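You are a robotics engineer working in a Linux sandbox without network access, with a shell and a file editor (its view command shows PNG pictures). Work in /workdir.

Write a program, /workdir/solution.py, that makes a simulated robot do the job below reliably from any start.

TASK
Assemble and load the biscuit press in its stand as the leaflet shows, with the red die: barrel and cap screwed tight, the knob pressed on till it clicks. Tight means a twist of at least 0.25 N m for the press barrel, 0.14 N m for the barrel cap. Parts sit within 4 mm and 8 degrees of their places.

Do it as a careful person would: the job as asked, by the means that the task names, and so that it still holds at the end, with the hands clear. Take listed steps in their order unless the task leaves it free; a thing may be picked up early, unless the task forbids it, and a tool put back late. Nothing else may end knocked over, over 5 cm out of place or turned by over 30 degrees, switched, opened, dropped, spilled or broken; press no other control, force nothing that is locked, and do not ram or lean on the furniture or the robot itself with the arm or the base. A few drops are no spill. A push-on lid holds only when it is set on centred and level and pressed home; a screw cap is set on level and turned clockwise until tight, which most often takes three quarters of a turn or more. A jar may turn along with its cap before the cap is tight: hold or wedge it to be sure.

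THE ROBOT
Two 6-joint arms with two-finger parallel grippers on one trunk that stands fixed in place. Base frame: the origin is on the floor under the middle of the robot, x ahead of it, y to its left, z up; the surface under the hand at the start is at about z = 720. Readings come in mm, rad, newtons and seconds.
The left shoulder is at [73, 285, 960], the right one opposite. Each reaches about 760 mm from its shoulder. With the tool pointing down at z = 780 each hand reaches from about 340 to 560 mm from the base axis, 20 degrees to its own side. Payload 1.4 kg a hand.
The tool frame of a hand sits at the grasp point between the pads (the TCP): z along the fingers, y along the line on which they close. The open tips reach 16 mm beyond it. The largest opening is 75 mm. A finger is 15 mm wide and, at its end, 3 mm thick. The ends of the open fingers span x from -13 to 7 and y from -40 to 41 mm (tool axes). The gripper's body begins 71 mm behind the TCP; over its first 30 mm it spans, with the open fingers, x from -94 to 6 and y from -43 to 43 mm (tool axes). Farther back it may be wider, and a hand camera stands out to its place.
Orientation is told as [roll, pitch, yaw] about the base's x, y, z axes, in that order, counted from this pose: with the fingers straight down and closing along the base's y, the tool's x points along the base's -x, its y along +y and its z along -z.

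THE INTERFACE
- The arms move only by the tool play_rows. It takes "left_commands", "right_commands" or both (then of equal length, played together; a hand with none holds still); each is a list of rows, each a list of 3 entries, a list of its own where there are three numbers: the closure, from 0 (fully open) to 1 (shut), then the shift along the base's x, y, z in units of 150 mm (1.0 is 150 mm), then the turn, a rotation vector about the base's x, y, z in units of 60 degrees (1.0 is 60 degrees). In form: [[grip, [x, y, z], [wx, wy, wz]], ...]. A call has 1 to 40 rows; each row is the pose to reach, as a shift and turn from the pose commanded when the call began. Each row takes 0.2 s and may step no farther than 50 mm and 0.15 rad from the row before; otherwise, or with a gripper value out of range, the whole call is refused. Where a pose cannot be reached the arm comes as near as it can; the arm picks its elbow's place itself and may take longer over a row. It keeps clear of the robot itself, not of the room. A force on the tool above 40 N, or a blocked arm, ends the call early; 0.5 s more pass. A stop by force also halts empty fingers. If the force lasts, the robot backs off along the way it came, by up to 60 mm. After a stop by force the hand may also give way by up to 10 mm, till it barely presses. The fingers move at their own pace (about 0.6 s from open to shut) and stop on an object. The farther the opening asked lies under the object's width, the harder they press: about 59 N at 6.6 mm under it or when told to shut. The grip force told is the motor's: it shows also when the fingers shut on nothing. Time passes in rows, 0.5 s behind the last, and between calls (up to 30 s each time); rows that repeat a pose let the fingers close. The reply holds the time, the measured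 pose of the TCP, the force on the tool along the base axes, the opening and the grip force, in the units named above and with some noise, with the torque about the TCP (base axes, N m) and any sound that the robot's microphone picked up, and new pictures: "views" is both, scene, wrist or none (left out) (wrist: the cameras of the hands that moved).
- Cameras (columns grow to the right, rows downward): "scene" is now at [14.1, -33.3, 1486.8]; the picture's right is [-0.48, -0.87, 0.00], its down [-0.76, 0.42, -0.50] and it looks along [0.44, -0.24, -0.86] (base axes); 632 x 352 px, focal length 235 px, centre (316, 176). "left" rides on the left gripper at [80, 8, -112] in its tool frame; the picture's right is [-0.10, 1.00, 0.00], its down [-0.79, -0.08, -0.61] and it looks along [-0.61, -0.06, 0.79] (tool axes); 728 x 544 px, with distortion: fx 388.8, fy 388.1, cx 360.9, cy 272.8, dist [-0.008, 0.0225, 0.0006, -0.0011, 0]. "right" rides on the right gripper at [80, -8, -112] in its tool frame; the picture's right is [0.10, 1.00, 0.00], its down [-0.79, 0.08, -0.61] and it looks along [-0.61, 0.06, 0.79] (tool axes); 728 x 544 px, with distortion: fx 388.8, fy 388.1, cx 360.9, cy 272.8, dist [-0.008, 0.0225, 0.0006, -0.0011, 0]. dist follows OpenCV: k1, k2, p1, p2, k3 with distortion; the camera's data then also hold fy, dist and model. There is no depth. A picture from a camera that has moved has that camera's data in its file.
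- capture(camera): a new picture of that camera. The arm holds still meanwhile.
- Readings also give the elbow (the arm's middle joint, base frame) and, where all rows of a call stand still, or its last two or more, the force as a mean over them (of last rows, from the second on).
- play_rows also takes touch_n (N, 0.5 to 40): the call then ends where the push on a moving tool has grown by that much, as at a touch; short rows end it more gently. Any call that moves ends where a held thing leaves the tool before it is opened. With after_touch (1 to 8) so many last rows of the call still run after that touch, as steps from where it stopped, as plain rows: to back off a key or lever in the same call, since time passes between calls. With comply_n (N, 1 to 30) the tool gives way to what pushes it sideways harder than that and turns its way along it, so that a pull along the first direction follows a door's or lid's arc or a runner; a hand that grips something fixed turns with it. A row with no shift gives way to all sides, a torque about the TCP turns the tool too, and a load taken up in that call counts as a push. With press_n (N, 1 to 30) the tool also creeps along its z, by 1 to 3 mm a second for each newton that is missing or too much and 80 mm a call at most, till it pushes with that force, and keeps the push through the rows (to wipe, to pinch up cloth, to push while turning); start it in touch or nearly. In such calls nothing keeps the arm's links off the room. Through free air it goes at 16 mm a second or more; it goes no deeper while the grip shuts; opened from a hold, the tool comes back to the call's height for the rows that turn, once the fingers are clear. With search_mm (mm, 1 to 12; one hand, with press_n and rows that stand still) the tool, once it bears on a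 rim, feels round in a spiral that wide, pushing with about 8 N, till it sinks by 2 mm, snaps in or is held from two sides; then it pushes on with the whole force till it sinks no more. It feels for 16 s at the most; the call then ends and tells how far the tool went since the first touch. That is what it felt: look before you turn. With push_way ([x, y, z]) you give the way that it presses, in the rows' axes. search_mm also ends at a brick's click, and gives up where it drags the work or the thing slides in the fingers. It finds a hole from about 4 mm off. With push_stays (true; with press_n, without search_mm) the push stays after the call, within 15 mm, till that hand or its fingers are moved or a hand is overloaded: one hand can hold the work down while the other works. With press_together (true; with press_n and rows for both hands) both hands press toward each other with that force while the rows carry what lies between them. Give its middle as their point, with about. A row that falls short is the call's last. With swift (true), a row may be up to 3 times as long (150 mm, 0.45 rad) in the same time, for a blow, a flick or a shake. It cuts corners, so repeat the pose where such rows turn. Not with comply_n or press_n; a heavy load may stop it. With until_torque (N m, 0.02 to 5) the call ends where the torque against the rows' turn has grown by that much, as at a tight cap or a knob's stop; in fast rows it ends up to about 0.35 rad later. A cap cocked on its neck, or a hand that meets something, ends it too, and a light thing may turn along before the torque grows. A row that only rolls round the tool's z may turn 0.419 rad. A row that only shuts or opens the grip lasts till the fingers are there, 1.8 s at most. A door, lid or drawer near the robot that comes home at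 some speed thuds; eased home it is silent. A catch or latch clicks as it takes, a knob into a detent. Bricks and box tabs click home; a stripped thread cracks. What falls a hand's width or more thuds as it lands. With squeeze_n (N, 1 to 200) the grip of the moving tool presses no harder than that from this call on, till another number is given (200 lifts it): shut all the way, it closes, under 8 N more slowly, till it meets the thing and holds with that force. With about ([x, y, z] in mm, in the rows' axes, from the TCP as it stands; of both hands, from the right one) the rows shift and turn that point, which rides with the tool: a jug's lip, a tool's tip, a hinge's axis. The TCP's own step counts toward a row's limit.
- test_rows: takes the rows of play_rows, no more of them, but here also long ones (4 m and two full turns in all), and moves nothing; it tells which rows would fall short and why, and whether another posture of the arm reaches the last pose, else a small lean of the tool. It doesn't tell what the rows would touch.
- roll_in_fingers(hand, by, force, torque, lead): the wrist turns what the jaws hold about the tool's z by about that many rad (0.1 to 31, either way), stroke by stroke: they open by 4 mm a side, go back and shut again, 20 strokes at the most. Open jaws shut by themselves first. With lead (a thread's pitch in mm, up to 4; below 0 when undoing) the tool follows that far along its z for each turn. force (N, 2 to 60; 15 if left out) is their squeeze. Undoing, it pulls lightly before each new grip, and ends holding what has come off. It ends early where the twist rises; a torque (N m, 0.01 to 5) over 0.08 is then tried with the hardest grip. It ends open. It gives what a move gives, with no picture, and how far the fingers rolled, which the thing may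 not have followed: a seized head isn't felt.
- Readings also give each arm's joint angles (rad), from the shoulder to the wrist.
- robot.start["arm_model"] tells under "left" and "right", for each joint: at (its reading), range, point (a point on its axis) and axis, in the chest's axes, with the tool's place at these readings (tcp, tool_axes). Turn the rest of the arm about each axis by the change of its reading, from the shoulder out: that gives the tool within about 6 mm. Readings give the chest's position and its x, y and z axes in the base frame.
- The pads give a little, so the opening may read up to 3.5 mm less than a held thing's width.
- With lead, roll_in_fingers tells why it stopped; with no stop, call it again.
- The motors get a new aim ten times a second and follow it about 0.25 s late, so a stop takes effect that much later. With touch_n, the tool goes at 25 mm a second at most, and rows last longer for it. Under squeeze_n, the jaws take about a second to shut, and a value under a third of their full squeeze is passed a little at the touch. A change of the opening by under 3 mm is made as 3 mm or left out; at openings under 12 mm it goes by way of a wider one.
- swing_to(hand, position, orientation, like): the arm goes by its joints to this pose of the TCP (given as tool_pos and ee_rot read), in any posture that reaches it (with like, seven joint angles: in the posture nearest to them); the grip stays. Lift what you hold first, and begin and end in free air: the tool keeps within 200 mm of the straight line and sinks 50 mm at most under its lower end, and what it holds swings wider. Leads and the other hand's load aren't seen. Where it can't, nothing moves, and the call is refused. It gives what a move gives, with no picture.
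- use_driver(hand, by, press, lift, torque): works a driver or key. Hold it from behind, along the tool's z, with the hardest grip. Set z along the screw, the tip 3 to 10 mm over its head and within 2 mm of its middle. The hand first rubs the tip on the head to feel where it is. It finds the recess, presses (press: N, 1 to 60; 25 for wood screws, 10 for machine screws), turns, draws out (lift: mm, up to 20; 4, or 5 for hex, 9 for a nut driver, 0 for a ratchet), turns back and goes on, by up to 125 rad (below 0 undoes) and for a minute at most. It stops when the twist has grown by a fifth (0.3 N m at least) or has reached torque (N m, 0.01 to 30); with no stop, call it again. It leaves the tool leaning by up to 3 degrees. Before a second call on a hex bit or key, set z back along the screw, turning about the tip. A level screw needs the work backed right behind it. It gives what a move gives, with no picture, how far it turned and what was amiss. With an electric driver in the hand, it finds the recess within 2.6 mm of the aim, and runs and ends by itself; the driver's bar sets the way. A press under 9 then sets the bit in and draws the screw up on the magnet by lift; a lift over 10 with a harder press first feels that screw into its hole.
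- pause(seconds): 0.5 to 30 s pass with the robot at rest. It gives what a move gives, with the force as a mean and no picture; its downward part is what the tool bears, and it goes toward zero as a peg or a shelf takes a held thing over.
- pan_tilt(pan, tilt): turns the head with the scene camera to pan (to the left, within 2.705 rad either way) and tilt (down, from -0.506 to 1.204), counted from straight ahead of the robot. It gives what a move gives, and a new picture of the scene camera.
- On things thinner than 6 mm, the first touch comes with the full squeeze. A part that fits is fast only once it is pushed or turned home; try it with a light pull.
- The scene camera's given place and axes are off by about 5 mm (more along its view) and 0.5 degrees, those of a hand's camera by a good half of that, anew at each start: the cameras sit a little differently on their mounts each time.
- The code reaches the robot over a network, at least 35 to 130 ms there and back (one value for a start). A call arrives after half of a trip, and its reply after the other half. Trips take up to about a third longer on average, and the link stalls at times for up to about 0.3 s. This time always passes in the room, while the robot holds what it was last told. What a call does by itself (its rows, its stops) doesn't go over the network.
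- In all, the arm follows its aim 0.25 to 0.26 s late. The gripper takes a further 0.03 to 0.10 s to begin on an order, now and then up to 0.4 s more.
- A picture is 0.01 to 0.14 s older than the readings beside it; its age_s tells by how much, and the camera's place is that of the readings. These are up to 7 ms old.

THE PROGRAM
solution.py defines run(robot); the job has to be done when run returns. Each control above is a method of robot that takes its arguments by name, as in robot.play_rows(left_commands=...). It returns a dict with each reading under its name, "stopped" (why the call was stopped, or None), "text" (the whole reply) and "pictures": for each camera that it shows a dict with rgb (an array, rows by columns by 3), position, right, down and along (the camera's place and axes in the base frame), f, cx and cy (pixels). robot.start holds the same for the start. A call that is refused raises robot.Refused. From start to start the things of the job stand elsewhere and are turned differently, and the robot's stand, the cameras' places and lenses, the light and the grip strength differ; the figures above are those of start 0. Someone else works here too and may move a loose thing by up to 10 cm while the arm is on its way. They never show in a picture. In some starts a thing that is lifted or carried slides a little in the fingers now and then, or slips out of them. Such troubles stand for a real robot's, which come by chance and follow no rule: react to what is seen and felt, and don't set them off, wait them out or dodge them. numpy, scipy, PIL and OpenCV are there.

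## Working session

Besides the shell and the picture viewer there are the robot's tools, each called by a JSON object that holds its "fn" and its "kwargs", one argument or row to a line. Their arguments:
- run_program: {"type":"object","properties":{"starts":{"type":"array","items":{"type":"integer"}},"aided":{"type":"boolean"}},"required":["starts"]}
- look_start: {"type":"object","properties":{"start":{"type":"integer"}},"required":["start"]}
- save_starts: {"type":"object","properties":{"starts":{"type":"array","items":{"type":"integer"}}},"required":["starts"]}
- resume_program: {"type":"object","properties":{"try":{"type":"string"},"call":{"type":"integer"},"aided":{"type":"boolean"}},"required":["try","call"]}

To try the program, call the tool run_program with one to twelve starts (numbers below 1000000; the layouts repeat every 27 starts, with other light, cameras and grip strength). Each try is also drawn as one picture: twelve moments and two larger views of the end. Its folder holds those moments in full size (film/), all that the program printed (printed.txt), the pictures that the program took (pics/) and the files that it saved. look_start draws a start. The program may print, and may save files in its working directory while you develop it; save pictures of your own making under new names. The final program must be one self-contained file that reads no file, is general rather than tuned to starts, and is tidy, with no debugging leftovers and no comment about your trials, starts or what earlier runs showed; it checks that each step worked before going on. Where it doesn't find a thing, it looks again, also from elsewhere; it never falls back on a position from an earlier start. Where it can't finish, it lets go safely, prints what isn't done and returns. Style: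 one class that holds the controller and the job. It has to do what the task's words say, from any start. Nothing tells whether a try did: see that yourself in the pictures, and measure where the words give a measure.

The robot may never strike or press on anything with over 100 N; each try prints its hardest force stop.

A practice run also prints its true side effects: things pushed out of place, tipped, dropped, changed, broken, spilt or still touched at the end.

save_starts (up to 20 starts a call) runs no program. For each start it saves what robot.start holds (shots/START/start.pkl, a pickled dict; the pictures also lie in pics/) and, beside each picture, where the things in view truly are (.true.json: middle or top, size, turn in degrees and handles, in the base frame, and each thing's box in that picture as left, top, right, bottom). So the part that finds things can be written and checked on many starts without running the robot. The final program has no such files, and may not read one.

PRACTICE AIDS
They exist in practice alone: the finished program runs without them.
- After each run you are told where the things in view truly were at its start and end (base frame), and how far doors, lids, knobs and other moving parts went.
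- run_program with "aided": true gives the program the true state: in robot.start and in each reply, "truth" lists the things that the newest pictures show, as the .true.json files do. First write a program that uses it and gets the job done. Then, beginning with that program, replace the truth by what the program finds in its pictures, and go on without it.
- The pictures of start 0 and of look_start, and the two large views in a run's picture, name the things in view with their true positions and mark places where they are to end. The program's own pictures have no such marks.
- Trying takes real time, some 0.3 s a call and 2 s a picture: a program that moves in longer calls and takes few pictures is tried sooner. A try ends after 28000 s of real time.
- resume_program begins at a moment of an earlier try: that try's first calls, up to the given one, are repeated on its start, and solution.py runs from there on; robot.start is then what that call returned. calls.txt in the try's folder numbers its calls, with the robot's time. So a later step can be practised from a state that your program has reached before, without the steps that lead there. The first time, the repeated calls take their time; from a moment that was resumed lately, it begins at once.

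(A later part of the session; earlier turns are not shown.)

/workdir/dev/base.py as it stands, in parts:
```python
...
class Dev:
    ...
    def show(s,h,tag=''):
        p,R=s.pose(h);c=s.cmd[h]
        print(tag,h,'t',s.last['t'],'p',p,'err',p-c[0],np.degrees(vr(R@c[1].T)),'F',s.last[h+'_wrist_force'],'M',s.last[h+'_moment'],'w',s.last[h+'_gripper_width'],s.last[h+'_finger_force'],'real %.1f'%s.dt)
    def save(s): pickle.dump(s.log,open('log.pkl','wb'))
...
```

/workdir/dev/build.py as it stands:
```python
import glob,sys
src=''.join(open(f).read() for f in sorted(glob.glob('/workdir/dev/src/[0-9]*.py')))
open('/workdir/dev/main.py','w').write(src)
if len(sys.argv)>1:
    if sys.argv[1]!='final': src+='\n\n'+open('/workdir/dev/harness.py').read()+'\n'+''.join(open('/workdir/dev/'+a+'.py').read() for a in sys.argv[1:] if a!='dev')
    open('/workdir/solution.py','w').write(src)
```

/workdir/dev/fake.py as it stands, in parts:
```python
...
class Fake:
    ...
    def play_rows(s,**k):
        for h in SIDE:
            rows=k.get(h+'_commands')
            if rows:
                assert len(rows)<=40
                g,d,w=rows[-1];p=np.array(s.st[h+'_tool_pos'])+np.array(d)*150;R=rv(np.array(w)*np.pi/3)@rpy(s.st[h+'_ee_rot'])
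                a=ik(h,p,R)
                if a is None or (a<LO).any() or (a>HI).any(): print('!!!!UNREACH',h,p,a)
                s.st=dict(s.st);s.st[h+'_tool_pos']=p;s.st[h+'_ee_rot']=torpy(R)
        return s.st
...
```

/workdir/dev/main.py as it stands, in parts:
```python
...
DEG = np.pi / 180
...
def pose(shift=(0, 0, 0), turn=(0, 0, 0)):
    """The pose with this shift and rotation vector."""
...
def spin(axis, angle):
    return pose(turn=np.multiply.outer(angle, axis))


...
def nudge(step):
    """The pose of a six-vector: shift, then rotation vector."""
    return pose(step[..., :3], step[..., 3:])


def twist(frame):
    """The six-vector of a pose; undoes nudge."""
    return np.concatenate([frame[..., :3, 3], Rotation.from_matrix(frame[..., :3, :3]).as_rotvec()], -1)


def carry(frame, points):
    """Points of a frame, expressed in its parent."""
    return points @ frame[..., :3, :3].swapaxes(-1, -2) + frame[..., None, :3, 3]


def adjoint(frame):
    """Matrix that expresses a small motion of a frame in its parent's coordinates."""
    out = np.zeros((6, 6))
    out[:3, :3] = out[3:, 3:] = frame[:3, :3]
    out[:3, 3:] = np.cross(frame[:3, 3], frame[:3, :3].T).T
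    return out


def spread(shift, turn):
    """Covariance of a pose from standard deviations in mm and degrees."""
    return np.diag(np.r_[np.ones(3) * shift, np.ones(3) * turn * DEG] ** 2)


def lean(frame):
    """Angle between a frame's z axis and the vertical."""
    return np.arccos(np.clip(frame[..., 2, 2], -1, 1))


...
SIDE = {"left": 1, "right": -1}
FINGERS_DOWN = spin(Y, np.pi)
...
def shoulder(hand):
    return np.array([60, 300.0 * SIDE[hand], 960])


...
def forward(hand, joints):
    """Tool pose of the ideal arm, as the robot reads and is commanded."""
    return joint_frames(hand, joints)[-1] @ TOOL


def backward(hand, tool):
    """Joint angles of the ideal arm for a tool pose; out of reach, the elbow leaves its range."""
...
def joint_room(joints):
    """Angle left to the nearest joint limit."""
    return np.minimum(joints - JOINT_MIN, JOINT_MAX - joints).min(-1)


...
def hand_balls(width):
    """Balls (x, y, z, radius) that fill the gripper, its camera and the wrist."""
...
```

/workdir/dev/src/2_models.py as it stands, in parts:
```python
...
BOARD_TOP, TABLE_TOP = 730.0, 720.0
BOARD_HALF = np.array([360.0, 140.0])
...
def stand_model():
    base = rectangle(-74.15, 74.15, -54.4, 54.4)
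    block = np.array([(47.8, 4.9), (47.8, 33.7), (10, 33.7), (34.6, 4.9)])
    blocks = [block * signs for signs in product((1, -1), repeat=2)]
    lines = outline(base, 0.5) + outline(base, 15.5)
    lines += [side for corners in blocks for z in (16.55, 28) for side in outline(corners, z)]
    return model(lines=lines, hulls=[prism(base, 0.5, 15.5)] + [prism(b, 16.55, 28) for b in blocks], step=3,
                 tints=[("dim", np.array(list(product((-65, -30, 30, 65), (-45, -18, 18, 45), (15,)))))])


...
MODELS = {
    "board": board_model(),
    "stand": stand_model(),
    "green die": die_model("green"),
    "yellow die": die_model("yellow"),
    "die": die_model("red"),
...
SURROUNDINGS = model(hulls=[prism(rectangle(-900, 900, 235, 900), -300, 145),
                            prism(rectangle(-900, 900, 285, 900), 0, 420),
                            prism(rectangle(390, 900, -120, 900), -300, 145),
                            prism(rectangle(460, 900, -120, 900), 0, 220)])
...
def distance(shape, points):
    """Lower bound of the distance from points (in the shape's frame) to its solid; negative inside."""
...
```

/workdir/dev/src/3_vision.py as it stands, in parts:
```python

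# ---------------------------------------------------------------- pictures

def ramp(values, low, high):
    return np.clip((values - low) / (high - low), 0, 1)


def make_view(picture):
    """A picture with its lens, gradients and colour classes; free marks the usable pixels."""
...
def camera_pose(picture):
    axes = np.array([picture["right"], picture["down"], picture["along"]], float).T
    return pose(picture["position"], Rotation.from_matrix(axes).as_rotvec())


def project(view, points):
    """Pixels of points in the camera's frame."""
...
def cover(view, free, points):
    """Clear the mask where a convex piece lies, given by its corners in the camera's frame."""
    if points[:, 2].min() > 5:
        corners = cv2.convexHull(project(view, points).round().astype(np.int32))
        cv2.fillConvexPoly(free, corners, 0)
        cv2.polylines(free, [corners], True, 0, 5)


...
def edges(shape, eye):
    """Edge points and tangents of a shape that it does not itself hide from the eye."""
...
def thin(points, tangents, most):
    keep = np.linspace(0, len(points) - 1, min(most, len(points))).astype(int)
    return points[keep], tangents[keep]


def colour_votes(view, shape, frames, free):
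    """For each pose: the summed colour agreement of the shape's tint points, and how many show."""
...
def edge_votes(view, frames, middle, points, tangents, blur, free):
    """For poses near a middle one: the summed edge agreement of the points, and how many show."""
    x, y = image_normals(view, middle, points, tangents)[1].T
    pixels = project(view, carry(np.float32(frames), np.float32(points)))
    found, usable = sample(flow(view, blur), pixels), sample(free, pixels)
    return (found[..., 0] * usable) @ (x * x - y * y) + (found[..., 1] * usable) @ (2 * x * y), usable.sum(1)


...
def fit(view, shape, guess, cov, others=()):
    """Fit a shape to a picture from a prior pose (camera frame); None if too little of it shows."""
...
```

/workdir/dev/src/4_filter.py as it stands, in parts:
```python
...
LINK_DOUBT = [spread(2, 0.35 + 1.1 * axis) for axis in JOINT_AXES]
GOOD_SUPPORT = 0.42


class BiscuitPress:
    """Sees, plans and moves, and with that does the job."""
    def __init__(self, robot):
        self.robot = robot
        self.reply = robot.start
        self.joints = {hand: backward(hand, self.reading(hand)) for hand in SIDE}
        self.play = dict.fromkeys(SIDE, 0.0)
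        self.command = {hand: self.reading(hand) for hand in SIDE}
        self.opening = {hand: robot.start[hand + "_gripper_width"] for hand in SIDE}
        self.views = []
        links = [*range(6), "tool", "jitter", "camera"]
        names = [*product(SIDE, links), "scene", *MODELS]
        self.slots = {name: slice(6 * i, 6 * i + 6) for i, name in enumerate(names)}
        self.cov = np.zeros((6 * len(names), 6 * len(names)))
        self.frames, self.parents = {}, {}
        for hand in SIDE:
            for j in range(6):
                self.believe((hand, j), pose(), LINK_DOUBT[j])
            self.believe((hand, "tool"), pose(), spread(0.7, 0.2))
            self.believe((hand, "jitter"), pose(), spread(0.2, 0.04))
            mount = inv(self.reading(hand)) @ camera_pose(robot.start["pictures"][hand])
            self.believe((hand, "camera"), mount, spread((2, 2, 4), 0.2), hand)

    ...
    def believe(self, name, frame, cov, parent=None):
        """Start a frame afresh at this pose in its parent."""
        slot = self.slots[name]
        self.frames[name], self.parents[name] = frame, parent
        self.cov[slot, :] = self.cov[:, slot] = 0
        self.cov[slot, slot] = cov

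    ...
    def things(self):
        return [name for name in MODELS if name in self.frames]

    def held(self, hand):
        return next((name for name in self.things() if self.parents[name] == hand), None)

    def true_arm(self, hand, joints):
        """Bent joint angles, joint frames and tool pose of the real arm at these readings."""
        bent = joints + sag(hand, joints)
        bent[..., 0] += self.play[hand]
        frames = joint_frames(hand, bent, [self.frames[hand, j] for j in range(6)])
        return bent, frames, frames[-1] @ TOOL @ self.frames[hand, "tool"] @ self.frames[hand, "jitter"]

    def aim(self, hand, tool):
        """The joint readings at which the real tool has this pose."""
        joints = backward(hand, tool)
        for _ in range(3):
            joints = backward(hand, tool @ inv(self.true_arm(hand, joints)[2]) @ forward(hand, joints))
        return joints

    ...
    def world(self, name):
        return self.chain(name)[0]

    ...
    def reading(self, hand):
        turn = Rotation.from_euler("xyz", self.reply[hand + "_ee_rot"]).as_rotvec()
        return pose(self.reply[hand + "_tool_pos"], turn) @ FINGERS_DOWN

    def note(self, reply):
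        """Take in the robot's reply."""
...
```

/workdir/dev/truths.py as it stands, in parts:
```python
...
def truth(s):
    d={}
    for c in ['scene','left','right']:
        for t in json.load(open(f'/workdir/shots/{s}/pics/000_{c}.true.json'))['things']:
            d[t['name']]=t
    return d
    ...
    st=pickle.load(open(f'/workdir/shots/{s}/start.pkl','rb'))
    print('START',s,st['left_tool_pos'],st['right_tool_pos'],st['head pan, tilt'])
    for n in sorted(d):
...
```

```bash
cd /workdir/dev/src
cat >> 3_vision.py <<'E'

def in_view(view, point, margin=90):
    """Whether a point of the camera's frame lies in or near the picture."""
    pixel = project(view, point)
    return point[2] > 40 and (pixel > -margin).all() and (pixel < np.array(view.free.shape[::-1]) + margin).all()


def shortlist(shape, views, masks, groups, tile=120.0, count=8):
    """The most promising distinct poses among groups of candidates (turn, positions), over all views."""
    scores, poses = [np.zeros(0)], [np.zeros((0, 4, 4))]
    for turn, spots in groups:
        tiles = np.floor(spots[:, :2] / tile) @ (1, 1000)
        for key in np.unique(tiles):
            frames = pose(spots[tiles == key]) @ turn
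            middle = pose(spots[tiles == key].mean(0)) @ turn
            usable = [(view, inv(view.eye), free) for view, free in zip(views, masks)
                      if in_view(view, (inv(view.eye) @ middle)[:3, 3])]
            agree, shown = sum((np.array(colour_votes(view, shape, back @ frames, free))
                                for view, back, free in usable), np.zeros((2, len(frames))))
            colour = agree / (shown + 1)
            frames, colour = frames[colour > 0.45], colour[colour > 0.45]
            if len(frames):
                agree, shown = sum(np.array(edge_votes(
                    view, back @ frames, back @ middle, *thin(*edges(shape, inv(back @ middle)[:3, 3]), 60),
                    2.0, free)) for view, back, free in usable)
                scores.append(agree / (shown + 40) * colour)
                poses.append(frames)
    poses, best = np.vstack(poses)[np.argsort(-np.concatenate(scores))], []
    while len(poses) and len(best) < count:
        best.append(poses[0])
        poses = poses[(norm(poses[:, :3, 3] - best[-1][:3, 3], axis=1) > 14)
                      | (poses[:, :3, 2] @ best[-1][:3, 2] < 0.7)]
    return best


def grid(*axes):
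    return np.stack(np.meshgrid(*axes, indexing="ij"), -1).reshape(-1, len(axes))

E
cat > 5_finding.py <<'E'
    # ------------------------------------------------------------ finding things

    def find_board(self):
        """Find the board and the stand with the scene camera, turning the head until both show."""
        spots = grid(np.arange(250, 700, 12), np.arange(-400, 400, 12), [BOARD_TOP])
        groups = [(spin(Z, yaw * DEG), spots) for yaw in range(-170, -10, 4)]
        for pan, tilt in ((0, 1.05), (0.3, 0.95), (-0.3, 0.95), (0, 0.8)):
            picture = self.note(self.robot.pan_tilt(pan=pan, tilt=tilt))["pictures"]["scene"]
            view = make_view(picture)
            view.eye = camera_pose(picture)
            cov = spread((10, 10, 6), (0.6, 0.6, 2.5))
            fits = [fit(view, MODELS["board"], inv(view.eye) @ frame, cov)
                    for frame in shortlist(MODELS["board"], [view], [view.free], groups, 1000.0)]
            best = max(filter(None, fits), key=lambda result: result.support, default=None)
            if best is None or best.support < GOOD_SUPPORT:
                continue
            board = view.eye @ best.frame
            level = pose((*board[:2, 3], BOARD_TOP), Z * np.arctan2(board[1, 0], board[0, 0]))
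            self.believe("board", level, spread((8, 8, 0.01), (0.001, 0.001, 1)))
            view.eye = inv(best.frame)
            if self.find("stand", [view]):
                return
        raise RuntimeError("the board with the stand on it was not found")

    def ground(self, spots, name=None):
        """Height of the table, the board or the stand's base under spots of the board's frame."""
        height = np.where((abs(spots[:, :2]) < BOARD_HALF).all(1), 0.0, TABLE_TOP - BOARD_TOP)
        if name != "stand" and "stand" in self.frames:
            local = carry(inv(self.frames["stand"]), np.c_[spots[:, :2], np.zeros(len(spots))])
            height[(abs(local[:, :2]) < (75, 55)).all(1)] = 16
        return height

    def resting_groups(self, name, rests):
        """Candidate poses on the board, beside it and leaning over its edge, as (turn, positions)."""
        shape = MODELS[name]
        spots = grid(np.arange(-430, 420, 5.0), np.arange(-195, 240, 5.0), [0])
        ground = self.ground(spots, name)
        keyed = np.arange(0, 180, 15 if name == "ring" else 8) * DEG if shape.planes else [0]
        for rest in rests:
            yaws = keyed if rest % 180 == 0 else np.arange(0, 360, 12) * DEG
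            for yaw in yaws:
                turn = spin(Z, yaw) @ spin(Y, rest * DEG) @ pose(-shape.centre)
                yield turn, spots + np.outer(ground - carry(turn, shape.skin)[:, 2].min(), Z)
            if rest % 180 or name == "stand":
                continue
            for outward, yaw in product((X, -X, Y, -Y), yaws):
                beyond = spots @ outward - abs(outward[:2]) @ BOARD_HALF
                turn = spin(np.cross(Z, outward), 20 * DEG) @ spin(Z, yaw) @ spin(Y, rest * DEG) @ pose(-shape.centre)
                height = TABLE_TOP - BOARD_TOP - carry(turn, shape.skin)[:, 2].min()
                yield turn, spots[(beyond > -4) & (beyond < 28)] + height * Z

    def resting_doubt(self, name, frame, shift, yaw):
        """Covariance of a thing at rest: free to slide and turn, and to tip unless it stands flat."""
        centre = carry(frame, MODELS[name].centre[None])
        flat = abs(frame[2, 2]) > 0.998 and (abs(centre[0, :2]) < BOARD_HALF - 12).all()
        flat = name == "stand" or flat and abs(carry(frame, MODELS[name].skin)[:, 2].min()) < 1.5
        cov = spread((shift, shift, 0.3), (0.2, 0.2, yaw)) if flat else spread((shift, shift, 3), (7, 7, yaw))
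        local = adjoint(inv(frame) @ pose(centre[0]))
        return local @ cov @ local.T

    def verify(self, name, frame, views):
        """Refine a candidate pose in each view; gives its support in the best two, and the pose."""
        others = [(MODELS[other], inv(self.world("board")) @ self.world(other))
                  for other in self.things() if other not in (name, "board") and self.parents[other] not in SIDE]
        cov, results = self.resting_doubt(name, frame, 4, 6), []
        for view in views:
            back = inv(view.eye)
            if in_view(view, (back @ frame)[:3, 3]):
                results.append(fit(view, MODELS[name], back @ frame, cov, [(s, back @ f) for s, f in others]))
                if results[-1]:
                    results[-1].frame = view.eye @ results[-1].frame
        results = sorted(filter(None, results), key=lambda r: -r.support * r.count / (r.count + 20))[:2]
        if not results:
            return 0.0, frame
        support = sum(r.support * r.count for r in results) / (sum(r.count for r in results) + 20)
        centre = carry(results[0].frame, MODELS[name].centre[None])
        if any(distance(shape, carry(inv(other), centre))[0] < (0 if len(shape.planes) > 2 else 12)
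               for shape, other in others):
            support = 0.0
        return support, results[0].frame

    def find(self, name, views, rests=None):
        """Search these views for a loose thing, and take it into the filter if it is there."""
        masks = [view.free.copy() for view in views]
        for (view, free), other in product(zip(views, masks), self.things()):
            if other not in (name, "board", "stand") and self.parents[other] not in SIDE:
                frame = inv(self.world("board") @ view.eye) @ self.world(other)
                cover(view, free, carry(frame, MODELS[other].skin))
        groups = self.resting_groups(name, rests or MODELS[name].rests[:1])
        checked = [self.verify(name, frame, views) for frame in shortlist(MODELS[name], views, masks, groups)]
        support, frame = max(checked, key=lambda pair: pair[0], default=(0.0, None))
        if support > FOUND_SUPPORT:
            self.believe(name, frame, self.resting_doubt(name, frame, 5, 5), "board")
        return support > FOUND_SUPPORT

    def look(self, hand, fingers=False):
        reply = self.send(hand, self.command[hand][None], views="wrist")
        return self.study(hand, reply["pictures"][hand], fingers)

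    def look_at(self, hand, target, reach=330, roll=0.0, fingers=False):
        """Look at a point from about this far off, with the hand rolled about this much."""
        swings, tilts, rolls, reaches = grid(np.array([-30, 0, 30]) * DEG, np.arange(0, 61, 10) * DEG,
                                             roll + np.array([-40, 0, 40]) * DEG, reach * np.r_[0.8, 1, 1.3, 1.7]).T
        bearing = np.arctan2(*(target - shoulder(hand))[1::-1])
        tools = (pose(target) @ spin(Z, bearing + swings) @ spin(Y, -tilts) @ spin(Z, rolls) @ FINGERS_DOWN
                 @ pose(-self.frames[hand, "camera"][:3, 3] - np.outer(reaches, SIGHT_LINE)))
        cost = (self.strain(hand, tools, self.opening[hand], 35) + abs(swings) + abs(tilts - 10 * DEG)
                + abs(rolls - roll) + 2 * abs(np.log(reaches / reach)))
        if not np.isfinite(cost.min()):
            return None
        self.travel(hand, tools[cost.argmin()])
        return self.look(hand, fingers)

    def sweep(self, hand, roll=0.0, across=0.0):
        """Views of the half of the board on this hand's side."""
        self.park(other_hand(hand))
        spots = carry(self.world("board"), grid(-SIDE[hand] * np.r_[50, 190, 330], [across], [0]))
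        return [view for spot in spots if (view := self.look_at(hand, spot, 360, roll))]

    def survey(self):
        """Calibrate both hands on the stand and find all the parts."""
        for hand in SIDE:
            self.park(hand)
        self.find_board()
        views = []
        for hand in SIDE:
            self.park(other_hand(hand))
            for roll in (0.6, -0.6):
                views.append(self.look_at(hand, self.world("stand")[:3, 3], 300, roll, fingers=True))
            views += self.sweep(hand)
        self.views = [view for view in views if view]
        for name in MODELS:
            if name not in self.frames:
                self.find(name, self.views, MODELS[name].rests[:2] if name in ("barrel", "dough") else None)

E
cat > 6_motion.py <<'E'
    # ------------------------------------------------------------ moving

    def clearance(self, hand, joints, width, ignore=()):
        """For each posture: the least gap between the hand, its load and its forearm, and anything else."""
        _, frames, tools = self.true_arm(hand, joints)
        balls, load = hand_balls(width), self.held(hand)
        if load:
            skin = carry(self.frames[load], MODELS[load].skin)
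            balls = np.vstack([balls, np.c_[skin, np.zeros(len(skin))]])
        points = np.concatenate([carry(tools, balls[:, :3]), forearm(frames)], 1)
        radii = np.r_[balls[:, 3], np.full(points.shape[1] - len(balls), 40)]
        gaps = (points[..., 2] - radii).min(1) - TABLE_TOP + FLOOR_BONUS
        _, frames, tool = self.true_arm(other_hand(hand), self.joints[other_hand(hand)])
        far = np.vstack([forearm(frames), carry(tool, np.array([(0, 0, -25), (-44, 0, -100), (60, 0, -115)]))])
        gaps = np.minimum(gaps, norm(points[:, ::4, None] - far, axis=-1).min((1, 2)) - 100)
        solids = [(MODELS[name], self.world(name), FLOOR_BONUS * (name == "board"))
                  for name in self.things() if name not in ignore and self.parents[name] not in SIDE]
        if "board" in self.frames:
            solids.append((SURROUNDINGS, self.world("board"), FLOOR_BONUS))
        for shape, frame, bonus in solids:
            near = norm(tools[:, :3, 3] - frame[:3, 3], axis=1) < shape.size + 330
            local = carry(inv(frame), points[near])
            gaps[near] = np.minimum(gaps[near], (distance(shape, local) - radii).min(1) + bonus)
        return gaps

    def strain(self, hand, tools, width, wanted, ignore=()):
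        """Cost of tool poses: it grows near joint limits and obstacles, and is infinite beyond them."""
        flat = tools.reshape(-1, 4, 4)
        cost = np.full(len(flat), np.inf)
        tried = np.flatnonzero(joint_room(backward(hand, flat)) > -0.15)
        if len(tried):
            joints = self.aim(hand, flat[tried])
            room = joint_room(joints)
            gaps = self.clearance(hand, joints, width, ignore)
            soft = ramp(room, 0.25, 0.03) + 2 * ramp(gaps, wanted, wanted / 4) + ramp(joints[:, 2], 0.9, 0.35)
            cost[tried] = np.where((room > 0.03) & (gaps > wanted / 4), soft, np.inf)
        return cost.reshape(tools.shape[:-2])

    def send(self, hand, tools, **options):
        """Play commanded poses as rows. A stop that was not asked for raises InterruptedError."""
        closure = float(np.clip(1 - self.opening[hand] / 75, 0, 1))
        for first in range(0, len(tools), 40):
            start, chunk = self.command[hand], tools[first:first + 40]
            shifts = (chunk[:, :3, 3] - start[:3, 3]) / 150
            turns = twist(chunk @ inv(start))[:, 3:] / (60 * DEG)
            rows = [[closure, shift, turn] for shift, turn in zip(shifts.tolist(), turns.tolist())]
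            reply = self.note(self.robot.play_rows(**{hand + "_commands": rows}, **options))
            self.command[hand] = chunk[-1]
            if reply["stopped"] or "press_n" in options:
                self.command[hand] = self.reading(hand)
            if reply["stopped"]:
                if "left the tool" in reply["stopped"] or not options.keys() & {"touch_n", "press_n", "until_torque"}:
                    raise InterruptedError(reply["stopped"])
                break
        return reply

    def follow(self, hand, route, pace=1.0, **options):
        """Move through postures, easing in and out."""
        dense = between(route, 30)
        steps = twist(inv(forward(hand, dense[:-1])) @ forward(hand, dense[1:]))
        lengths = np.maximum(norm(steps[:, :3], axis=1) / 42, norm(steps[:, 3:], axis=1) / 0.135) / pace
        clock = np.r_[0, np.cumsum(lengths)]
        phase = np.linspace(0, 1, int(1.5 * clock[-1]) + 3)[1:]
        times = clock[-1] * phase**2 * (3 - 2 * phase)
        joints = np.stack([np.interp(times, clock, column) for column in dense.T], -1)
        return self.send(hand, forward(hand, joints), **options)

    def raised(self, hand, joints, lift):
        """A posture that holds the tool higher, leaning it outward as far as the reach requires."""
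        tool = forward(hand, joints)
        sideways = np.cross(spin(Z, joints[0])[:3, 0], Z)
        tools = pose(tool[:3, 3] + lift * Z) @ spin(sideways, np.arange(0, 41, 5) * DEG) @ pose(-tool[:3, 3]) @ tool
        options = backward(hand, tools)
        fine = joint_room(options) > min(0.02, joint_room(joints) - 0.001)
        return options[fine.argmax()] if fine.any() else joints

    def travel(self, hand, goal):
        """Go to a tool pose by the lowest route that stays clear of everything."""
        start, end = backward(hand, self.command[hand]), self.aim(hand, goal)
        rise = forward(hand, end)[2, 3] - self.command[hand][2, 3]
        width = max(self.reply[hand + "_gripper_width"], self.opening[hand])
        routes = []
        for lift, level in product((0, 15, 35, 60, 100, 150, 210), (0, 1)):
            route = np.array([start, self.raised(hand, start, lift + level * max(rise, 0)),
                              self.raised(hand, end, lift + level * max(-rise, 0)), end])
            path = between(route, 6, 30, 6)
            gaps, spots = self.clearance(hand, path, width), forward(hand, path)[:, :3, 3]
            allowed = [gaps[i] - 2 + 0.15 * norm(spots - spots[i], axis=1) for i in (0, -1)]
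            routes.append(((np.minimum(np.minimum(*allowed), 25) - gaps).max(), route))
            if routes[-1][0] <= 0:
                break
        self.follow(hand, min(routes, key=lambda pair: pair[0])[1], 0.7 if self.held(hand) else 1.0)

    def glide(self, hand, goal, step=8.0, **options):
        """Move the tool straight to a pose, keeping the command's present lead over the reading."""
        move = twist(inv(self.reading(hand)) @ forward(hand, self.aim(hand, goal)))
        count = int(max(norm(move[:3]) / step, norm(move[3:]) / 0.08)) + 1
        return self.send(hand, self.command[hand] @ nudge(np.outer(np.arange(1, count + 1) / count, move)), **options)

    def settle(self, hand, goal, point, tolerance, tries=5):
        """Bring a point of the tool to rest where the goal pose has it, shaking off the joints' friction."""
        for _ in range(tries):
            miss = (carry(self.world(hand), point[None]) - carry(goal, point[None]))[0]
            if norm(miss * (1, 1, 0.5)) < tolerance and norm(twist(inv(goal) @ self.world(hand))[3:]) < DEG:
                return
            joints = backward(hand, self.command[hand]) + self.aim(hand, goal) - self.joints[hand]
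            self.send(hand, forward(hand, joints + np.outer(SHAKE_FADE, SHAKE)))
            self.play[hand] *= 0.5

    def grip(self, hand, opening, **options):
        self.opening[hand] = opening
        return self.send(hand, self.command[hand][None], **options)[hand + "_gripper_width"]

    def park(self, hand):
        goal = pose((235, 360 * SIDE[hand], 1005), Z * 0.3 * SIDE[hand]) @ FINGERS_DOWN
        if norm(self.world(hand)[:3, 3] - goal[:3, 3]) > 40:
            self.travel(hand, goal)

E
cat >> 1_geometry.py <<'E'

def forearm(frames):
    """Centres of balls along the forearm and the wrist."""
    elbow, wrist = frames[2][..., None, :3, 3], frames[3][..., None, :3, 3]
    return wrist + np.linspace(0, 1, 5)[:, None] * (elbow - wrist)


def other_hand(hand):
    return "left" if hand == "right" else "right"


def between(route, *counts):
    """Postures along the legs of a route, so many on each leg."""
    counts = np.broadcast_to(counts, len(route) - 1)
    return np.vstack([np.linspace(a, b, n, endpoint=False) for a, b, n in zip(route, route[1:], counts)] + [route[-1]])

E
python - <<'E'
import re
p='4_filter.py';s=open(p).read()
s=s.replace("GOOD_SUPPORT = 0.42\n","""GOOD_SUPPORT = 0.35       # share of a model's edges that a picture must show to confirm a pose
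FOUND_SUPPORT = 0.40      # the same for a thing that is searched for
SIGHT_LINE = np.array([-0.36, 0, 0.93])     # from a hand's camera past its fingertips
FLOOR_BONUS = 10.0        # well-known flat surfaces may be approached this much closer
SHAKE = np.array([0.4, 0.7, -0.6, 0.6, 0.6, 0.6]) * DEG
SHAKE_FADE = np.array([1, -0.85, 0.7, -0.6, 0.5, -0.4, 0.3, -0.2, 0])
""")
open(p,'w').write(s)
p='2_models.py';s=open(p).read()
s=s.replace('(-45, -18, 18, 45), (15,)))))])','(-45, -18, 18, 45), (15,)))))],\n                 rests=(0,))')
open(p,'w').write(s)
E
cat > 9_run.py <<'E'

def run(robot):
    BiscuitPress(robot).run()
E
cat > ../harness.py <<'E'
# ======================= dev harness =======================
import pickle, time, copy, traceback, os
np.set_printoptions(precision=2, suppress=True, linewidth=220)
LOGF = open('out.txt', 'w', buffering=1)
def log(*a): print(*a, file=LOGF)
class Tap:
    def __init__(s, r): s.r = r; s.start = r.start; s.Refused = r.Refused; s.calls = [('start', {}, r.start)]; s.n = 0
    def __getattr__(s, name):
        def f(**k):
            t = time.time(); r = getattr(s.r, name)(**k); s.n += 1; s.calls.append((name, k, r))
            o = {a: b for a, b in k.items() if not a.endswith('_commands') and a != 'views'}
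            h = next((a[:-9] for a in k if a.endswith('_commands')), None)
            if h and (o or r.get('stopped')):
                extra = [l for l in r['text'].split('\n') if not l.startswith(('t:', 'left_', 'right_', 'chest', 'head pan', 'left joints', 'right joints', 'truth', 'views', 'picture'))]
                log('   #%d' % s.n, h, len(k[h + '_commands']), o, 'F', r[h + '_wrist_force'], 'M', r[h + '_moment'], 'w', r[h + '_gripper_width'], r[h + '_finger_force'], '|', ' '.join(extra)[:400])
            else:
                for l in r.get('text', '').split('\n'):
                    if 'sound' in l or 'heard' in l: log('   #%d' % s.n, l[:200])
            return r
        return f
def state(b): return copy.deepcopy({k: v for k, v in b.__dict__.items() if k not in ('robot', 'views', 'reply')})
SNAPS = []
def brief(a):
    if isinstance(a, np.ndarray): return '%s<%.0f' % (a[:3, 3].round(1), lean(a) / DEG) if a.shape == (4, 4) else str(a.round(1)) if a.size < 7 else 'arr'
    if isinstance(a, (list, tuple)): return '(' + ','.join(brief(x) for x in a[:4]) + ')' if not (a and isinstance(a[0], Record)) else '%d views' % len(a)
    if isinstance(a, Record): return 'R{' + ' '.join('%s=%s' % (k, brief(v)) for k, v in a.__dict__.items() if k in ('hand', 'cost', 'tilt', 'spot', 'support')) + '}'
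    return '%.2f' % a if isinstance(a, float) else str(a)
def trace(name, result=False):
    f = getattr(BiscuitPress, name, None)
    if f is None: return
    def g(b, *a, **k):
        if not result: log('#%d t%.0f %s' % (b.robot.n, b.reply['t'], name), *map(brief, a)); SNAPS.append((name, b.robot.n, a, state(b))) if name in CHECKPOINTS else None
        t = time.time(); r = f(b, *a, **k)
        if result: log('#%d t%.0f %s' % (b.robot.n, b.reply['t'], name), *map(brief, a), '->', brief(r), '%.1fs' % (time.time() - t))
        return r
    setattr(BiscuitPress, name, g)
CHECKPOINTS = ('assemble', 'pick', 'insert', 'screw', 'press_home', 'survey')
_study = BiscuitPress.study
def study(b, hand, picture, fingers=False):
    pre = state(b); SNAPS.append(('study', b.robot.n, (hand, fingers), pre))
    v = _study(b, hand, picture, fingers); SNAPS.append(('studied', b.robot.n, (hand, v.eye), state(b)))
    log('   #%d look %s' % (b.robot.n, hand), ' '.join('%s%s:%.2f/%.0f' % ('' if x.good else '!', k.replace(' die', ''), x.support, x.surprise) for k, x in v.seen.items()))
    return v
BiscuitPress.study = study
for n_ in 'survey assemble pick insert screw press_home set_down recover let_go'.split(): trace(n_)
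for n_ in 'find plan seated lower'.split(): trace(n_, True)
def finish(b):
    for n in b.things(): log('end', n, b.parents[n], brief(b.world(n) @ pose(MODELS[n].centre)), brief(b.frames[n]))
    calls = [(n, k, {**r, 'pictures': {c: {a: x for a, x in p.items() if a != 'rgb'} for c, p in (r.get('pictures') or {}).items()}}) for n, k, r in b.robot.calls]
    pickle.dump((calls, SNAPS), open('log.pkl', 'wb'))
def body(b): b.run()
def run(robot):
    b = BiscuitPress(Tap(robot))
    try: body(b)
    except Exception: log(traceback.format_exc()); print(traceback.format_exc()[-600:])
    finally: finish(b)
E
cat > ../x_survey.py <<'E'
def body(b): b.survey()
E
cd /workdir; python dev/build.py; cat > dev/t_board.py <<'E'
import sys,time,pickle;sys.path.insert(0,'/workdir/dev')
from main import *
from truths import truth
np.set_printoptions(precision=1,suppress=True,linewidth=200)
for s in range(0,30,3):
    st=pickle.load(open(f'shots/{s}/start.pkl','rb'));T=truth(s)
    b=BiscuitPress(Record(start=st,pan_tilt=lambda **k:st));t=time.time()
    try:b.find_board()
    except RuntimeError as e: print(e)
    print(s,'%.1fs'%(time.time()-t),*[(b.world(n)[:2,3]-T[m]['centre'][:2],round((twist(b.world(n))[5]/DEG-T[m]['yaw']+90)%180-90)) for n,m in (('board','white prep board'),('stand','press stand')) if n in b.frames])
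E
export OMP_NUM_THREADS=1 OPENBLAS_NUM_THREADS=1; python dev/t_board.py
```

```text
0 2.6s (array([ 0.9, -4.5]), 0) (array([ 0.5, -4. ]), 0)
3 2.5s (array([ 3.2, -3.9]), 1) (array([ 2.8, -3.2]), 1)
6 2.3s (array([-4.2, -5.6]), 0) (array([-4.1, -3.2]), -1)
9 2.2s (array([-4.3, -0.1]), 0) (array([-6. ,  1.4]), 0)
12 2.4s (array([-0.3,  6.7]), 0) (array([-0.3,  6.4]), 0)
15 2.5s (array([ 1.6, 11.1]), -1) (array([-0.3, 10.6]), 0)
18 2.5s (array([-7.7,  7.1]), 0) (array([-7.7,  7.9]), 1)
21 2.6s (array([4. , 8.8]), 0) (array([ 2.4, 10.8]), 0)
24 2.5s (array([13.6, 18.8]), 0) (array([13.9,  8.6]), -1)
27 2.6s (array([2.8, 1.6]), 0) (array([2.6, 1.6]), 0)
```

```bash
cd /workdir
python dev/build.py x_survey; python -c "
import ast;ast.parse(open('/workdir/solution.py').read())"
```

```text
(no output)
```

{"fn": "run_program", "kwargs": {
  "starts": [1,4,10,15,19,22],
  "aided": true
}}

```text
start 1: the program ran to its end; ended at 45 s after 24 calls; force stops 0; side effects: none; picture: runs/009_start1/film.png
truly, at the start (base frame, mm): press stand middle [296.0, -8.0, 744.0], turned -167.0 degrees; winged nose ring middle [313.0, 127.0, 742.0], turned -9.0 degrees; flower die middle [426.0, 102.0, 734.0], turned -98.0 degrees; dough log middle [467.0, 23.0, 765.0], turned -104.0 degrees; plunger middle [304.0, -336.0, 763.0], turned 12.0 degrees; press barrel middle [196.0, 217.0, 751.0], turned -117.0 degrees; barrel cap middle [217.0, -135.0, 738.0], turned -98.0 degrees; plunger knob middle [500.0, -329.0, 744.0], turned -105.0 degrees; clover die middle [360.0, 222.0, 734.0], turned -89.0 degrees; ring die middle [441.0, 199.0, 734.0], turned -89.0 degrees; sugared doughnut middle [378.0, -619.0, 888.0]; white prep board middle [361.0, -43.0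, 725.0], turned -89.0 degrees; sugared doughnut middle [470.0, -621.0, 888.0]; pasta roller crank middle [703.0, -295.0, 928.0], turned to -0.0 degrees (shut 0.0, open 360.0); doughnut tray middle [425.0, -680.0, 878.0], turned -90.0 degrees; cooking apple middle [321.0, -574.0, 666.0], turned -8.0 degrees
truly, at the end (base frame, mm): press stand middle [296.0, -8.0, 744.0], turned -167.0 degrees; winged nose ring middle [313.0, 127.0, 742.0], turned -9.0 degrees; flower die middle [426.0, 102.0, 734.0], turned -98.0 degrees; dough log middle [467.0, 23.0, 765.0], turned -104.0 degrees; plunger middle [304.0, -336.0, 763.0], turned 12.0 degrees; press barrel middle [196.0, 217.0, 751.0], turned -117.0 degrees; barrel cap middle [217.0, -135.0, 738.0], turned -98.0 degrees; plunger knob middle [500.0, -329.0, 744.0], turned -105.0 degrees; sugared doughnut middle [378.0, -619.0, 888.0]; clover die middle [360.0, 222.0, 734.0], turned -89.0 degrees; sugared doughnut middle [470.0, -621.0, 888.0]; cooking apple middle [321.0, -574.0, 666.0], turned -8.0 degrees; ring die middle [441.0, 199.0, 734.0], turned -89.0 degrees; doughnut tray middle [425.0, -680.0, 878.0], turned -90.0 degrees; white prep board middle [361.0, -43.0, 725.0], turned -89.0 degrees; cooking apple middle [435.0, -567.0, 666.0], turned 2.0 degrees
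truly, parts that move: pasta roller crank turns from 0 (shut) to 360 (open) degrees: -0 at the start, -0 to -0 on the way, -0 at the end

start 4: the program ran to its end; ended at 46 s after 24 calls; force stops 0; side effects: none; picture: runs/009_start4/film.png
truly, at the start (base frame, mm): press stand middle [385.0, 0.0, 744.0], turned -90.0 degrees; winged nose ring middle [422.0, 153.0, 742.0], turned -97.0 degrees; flower die middle [548.0, 116.0, 734.0], turned 52.0 degrees; dough log middle [503.0, -80.0, 765.0], turned -6.0 degrees; plunger middle [245.0, -185.0, 758.0], turned -9.0 degrees; press barrel middle [302.0, 323.0, 757.0], turned -153.0 degrees; barrel cap middle [520.0, -164.0, 739.0], turned -60.0 degrees; plunger knob middle [400.0, -305.0, 744.0], turned 48.0 degrees; white prep board middle [405.0, 0.0, 725.0], turned -90.0 degrees; clover die middle [410.0, 265.0, 734.0], turned -90.0 degrees; ring die middle [490.0, 240.0, 734.0], turned -90.0 degrees; pasta roller crank middle [753.0, -245.0, 928.0], turned to -0.0 degrees (shut 0.0, open 360.0); cooking apple middle [371.0, -524.0, 666.0], turned -8.0 degrees
truly, at the end (base frame, mm): press stand middle [385.0, 0.0, 744.0], turned -90.0 degrees; winged nose ring middle [422.0, 153.0, 742.0], turned -97.0 degrees; flower die middle [548.0, 116.0, 734.0], turned 52.0 degrees; dough log middle [503.0, -80.0, 765.0], turned -6.0 degrees; plunger middle [245.0, -185.0, 758.0], turned -9.0 degrees; press barrel middle [302.0, 323.0, 757.0], turned -153.0 degrees; barrel cap middle [520.0, -164.0, 739.0], turned -60.0 degrees; plunger knob middle [400.0, -305.0, 744.0], turned 48.0 degrees; sugared doughnut middle [428.0, -569.0, 888.0]; clover die middle [410.0, 265.0,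 734.0], turned -90.0 degrees; sugared doughnut middle [520.0, -571.0, 888.0]; cooking apple middle [371.0, -524.0, 666.0], turned -8.0 degrees; doughnut tray middle [475.0, -630.0, 878.0], turned -90.0 degrees; ring die middle [490.0, 240.0, 734.0], turned -90.0 degrees; cooking apple middle [485.0, -517.0, 666.0], turned 2.0 degrees; white prep board middle [405.0, 0.0, 725.0], turned -90.0 degrees
truly, parts that move: pasta roller crank turns from 0 (shut) to 360 (open) degrees: -0 at the start, -0 to -0 on the way, -0 at the end

start 10: the program ran to its end; ended at 48 s after 24 calls; force stops 0; side effects: none; picture: runs/009_start10/film.png
truly, at the start (base frame, mm): press stand middle [370.0, -17.0, 744.0], turned -30.0 degrees; winged nose ring middle [386.0, 209.0, 742.0], turned 98.0 degrees; flower die middle [342.0, 314.0, 734.0], turned 95.0 degrees; dough log middle [643.0, -239.0, 740.0], turned 93.0 degrees; plunger middle [404.0, -213.0, 763.0], turned -173.0 degrees; press barrel middle [611.0, -135.0, 754.0], turned 20.0 degrees; barrel cap middle [548.0, 13.0, 739.0], turned -55.0 degrees; plunger knob middle [482.0, -151.0, 744.0], turned 45.0 degrees; clover die middle [460.0, 265.0, 734.0], turned -90.0 degrees; sugared doughnut middle [478.0, -569.0, 888.0]; ring die middle [540.0, 240.0, 734.0], turned -90.0 degrees; white prep board middle [455.0, 0.0, 725.0], turned -90.0 degrees; sugared doughnut middle [480.0, -688.0, 888.0]; doughnut tray middle [525.0, -630.0, 878.0], turned -90.0 degrees; sugared doughnut middle [570.0, -571.0, 888.0]; cooking apple middle [421.0, -524.0, 666.0], turned -8.0 degrees
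truly, at the end (base frame, mm): press stand middle [370.0, -17.0, 744.0], turned -30.0 degrees; winged nose ring middle [386.0, 209.0, 742.0], turned 98.0 degrees; flower die middle [342.0, 314.0, 734.0], turned 95.0 degrees; dough log middle [643.0, -239.0, 740.0], turned 93.0 degrees; plunger middle [404.0, -213.0, 763.0], turned -173.0 degrees; press barrel middle [611.0, -135.0, 754.0], turned 20.0 degrees; barrel cap middle [548.0, 13.0, 739.0], turned -55.0 degrees; plunger knob middle [482.0, -151.0, 744.0], turned 45.0 degrees; sugared doughnut middle [478.0, -569.0, 888.0]; sugared doughnut middle [570.0, -571.0, 888.0]; cooking apple middle [421.0, -524.0, 666.0], turned -8.0 degrees; clover die middle [460.0, 265.0, 734.0], turned -90.0 degrees; doughnut tray middle [525.0, -630.0, 878.0], turned -90.0 degrees; cooking apple middle [535.0, -517.0, 666.0], turned 2.0 degrees; white prep board middle [455.0, 0.0, 725.0], turned -90.0 degrees; ring die middle [540.0, 240.0, 734.0], turned -90.0 degrees
truly, parts that move: pasta roller crank turns from 0 (shut) to 360 (open) degrees: -0 at the start, -0 to -0 on the way, -0 at the end

start 15: the program ran to its end; ended at 48 s after 24 calls; force stops 0; side effects: none; picture: runs/009_start15/film.png
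truly, at the start (base frame, mm): press stand middle [398.0, 63.0, 744.0], turned -116.0 degrees; winged nose ring middle [356.0, 408.0, 742.0], turned 40.0 degrees; flower die middle [315.0, 240.0, 733.0], turned 8.0 degrees; dough log middle [534.0, 197.0, 765.0], turned 58.0 degrees; plunger middle [548.0, -227.0, 758.0], turned 52.0 degrees; press barrel middle [401.0, 270.0, 757.0], turned 82.0 degrees; barrel cap middle [420.0, -184.0, 739.0], turned 139.0 degrees; plunger knob middle [563.0, 29.0, 744.0], turned -32.0 degrees; white prep board middle [457.0, 155.0, 725.0], turned -91.0 degrees; sugared doughnut middle [478.0, -419.0, 888.0]; sugared doughnut middle [570.0, -421.0, 888.0]; clover die middle [469.0, 420.0, 734.0], turned -91.0 degrees; doughnut tray middle [525.0, -480.0, 878.0], turned -90.0 degrees; ring die middle [548.0, 393.0, 734.0], turned -91.0 degrees; cooking apple middle [421.0, -374.0, 666.0], turned -8.0 degrees; sugared doughnut middle [480.0, -538.0, 888.0]
truly, at the end (base frame, mm): press stand middle [398.0, 63.0, 744.0], turned -116.0 degrees; winged nose ring middle [356.0, 408.0, 742.0], turned 40.0 degrees; flower die middle [315.0, 240.0, 733.0], turned 8.0 degrees; dough log middle [534.0, 197.0, 765.0], turned 58.0 degrees; plunger middle [548.0, -227.0, 758.0], turned 52.0 degrees; press barrel middle [401.0, 270.0, 757.0], turned 82.0 degrees; barrel cap middle [420.0, -184.0, 739.0], turned 139.0 degrees; plunger knob middle [563.0, 29.0, 744.0], turned -32.0 degrees; sugared doughnut middle [478.0, -419.0, 888.0]; cooking apple middle [421.0, -374.0, 666.0], turned -8.0 degrees; doughnut tray middle [525.0, -480.0, 878.0], turned -90.0 degrees; clover die middle [469.0, 420.0, 734.0], turned -91.0 degrees; cooking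 apple middle [429.0, -467.0, 666.0], turned -29.0 degrees; white prep board middle [457.0, 155.0, 725.0], turned -91.0 degrees; ring die middle [548.0, 393.0, 734.0], turned -91.0 degrees; cooking apple basket middle [509.0, -468.0, 669.0], slid to 0.0 (shut 0.0, open 250.0)
truly, parts that move: pasta roller crank turns from 0 (shut) to 360 (open) degrees: -0 at the start, -0 to -0 on the way, -0 at the end; cooking apple basket slides from 0 (shut) to 250 (open) mm: 0 at the start, 0 to 0 on the way, 0 at the end

start 19: the program ran to its end; ended at 45 s after 24 calls; force stops 0; side effects: none; picture: runs/009_start19/film.png
truly, at the start (base frame, mm): press stand middle [481.0, 103.0, 744.0], turned -125.0 degrees; winged nose ring middle [424.0, 355.0, 742.0], turned 177.0 degrees; flower die middle [446.0, 254.0, 734.0], turned -75.0 degrees; dough log middle [505.0, -30.0, 765.0], turned -156.0 degrees; plunger middle [715.0, -251.0, 758.0], turned -158.0 degrees; press barrel middle [679.0, 93.0, 757.0], turned -34.0 degrees; barrel cap middle [546.0, -160.0, 739.0], turned -169.0 degrees; plunger knob middle [440.0, -196.0, 744.0], turned 19.0 degrees; clover die middle [541.0, 300.0, 734.0], turned -88.0 degrees; white prep board middle [546.0, 35.0, 725.0], turned -88.0 degrees; sugared doughnut middle [578.0, -519.0, 888.0]; ring die middle [622.0, 278.0, 734.0], turned -88.0 degrees; sugared doughnut middle [580.0, -638.0, 888.0]; doughnut tray middle [625.0, -580.0, 878.0], turned -90.0 degrees; sugared doughnut middle [670.0, -521.0, 888.0]; cooking apple middle [521.0, -474.0, 666.0], turned -8.0 degrees
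truly, at the end (base frame, mm): press stand middle [481.0, 103.0, 744.0], turned -125.0 degrees; winged nose ring middle [424.0, 355.0, 742.0], turned 177.0 degrees; flower die middle [446.0, 254.0, 734.0], turned -75.0 degrees; dough log middle [505.0, -30.0, 765.0], turned -156.0 degrees; plunger middle [715.0, -251.0, 758.0], turned -158.0 degrees; press barrel middle [679.0, 93.0, 757.0], turned -34.0 degrees; barrel cap middle [546.0, -160.0, 739.0], turned -169.0 degrees; plunger knob middle [440.0, -196.0, 744.0], turned 19.0 degrees; sugared doughnut middle [578.0, -519.0, 888.0]; sugared doughnut middle [670.0, -521.0, 888.0]; cooking apple middle [521.0, -474.0, 666.0], turned -8.0 degrees; doughnut tray middle [625.0, -580.0, 878.0], turned -90.0 degrees; cooking apple middle [635.0, -467.0, 666.0], turned 2.0 degrees; white prep board middle [546.0, 35.0, 725.0], turned -88.0 degrees; cooking apple middle [529.0, -567.0, 666.0], turned -29.0 degrees; cooking apple basket middle [609.0, -568.0, 669.0], slid to 0.0 (shut 0.0, open 250.0)
truly, parts that move: pasta roller crank turns from 0 (shut) to 360 (open) degrees: -0 at the start, -0 to -0 on the way, -0 at the end; cooking apple basket slides from 0 (shut) to 250 (open) mm: 0 at the start, 0 to 0 on the way, 0 at the end

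start 22: the program ran to its end; ended at 49 s after 24 calls; force stops 0; side effects: none; picture: runs/009_start22/film.png
truly, at the start (base frame, mm): press stand middle [501.0, 74.0, 744.0], turned 120.0 degrees; winged nose ring middle [306.0, 123.0, 742.0], turned 126.0 degrees; flower die middle [363.0, 32.0, 734.0], turned 167.0 degrees; dough log middle [438.0, -51.0, 765.0], turned -60.0 degrees; plunger middle [549.0, -164.0, 763.0], turned -26.0 degrees; press barrel middle [590.0, -26.0, 757.0], turned 126.0 degrees; barrel cap middle [636.0, 149.0, 739.0], turned 132.0 degrees; plunger knob middle [754.0, -128.0, 744.0], turned -98.0 degrees; clover die middle [319.0, 283.0, 734.0], turned -47.0 degrees; ring die middle [394.0, 320.0, 734.0], turned -47.0 degrees; white prep board middle [497.0, 87.0, 725.0], turned -47.0 degrees; biscuit press leaflet middle [665.0, 429.0, 1006.0], turned -47.0 degrees
truly, at the end (base frame, mm): press stand middle [501.0, 74.0, 744.0], turned 120.0 degrees; winged nose ring middle [306.0, 123.0, 742.0], turned 126.0 degrees; flower die middle [363.0, 32.0, 734.0], turned 167.0 degrees; dough log middle [438.0, -51.0, 765.0], turned -60.0 degrees; plunger middle [549.0, -164.0, 763.0], turned -26.0 degrees; press barrel middle [590.0, -26.0, 757.0], turned 126.0 degrees; barrel cap middle [636.0, 149.0, 739.0], turned 132.0 degrees; plunger knob middle [754.0, -128.0, 744.0], turned -98.0 degrees; clover die middle [319.0, 283.0, 734.0], turned -47.0 degrees; ring die middle [394.0, 320.0, 734.0], turned -47.0 degrees; white prep board middle [497.0, 87.0, 725.0], turned -47.0 degrees; sugared doughnut middle [917.0, -312.0, 888.0]; cooking apple middle [845.0, -321.0, 666.0], turned 37.0 degrees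; biscuit press leaflet middle [665.0, 429.0, 1006.0], turned -47.0 degrees; sugared doughnut middle [984.0, -248.0, 888.0]; cooking apple middle [921.0, -235.0, 666.0], turned 47.0 degrees
```

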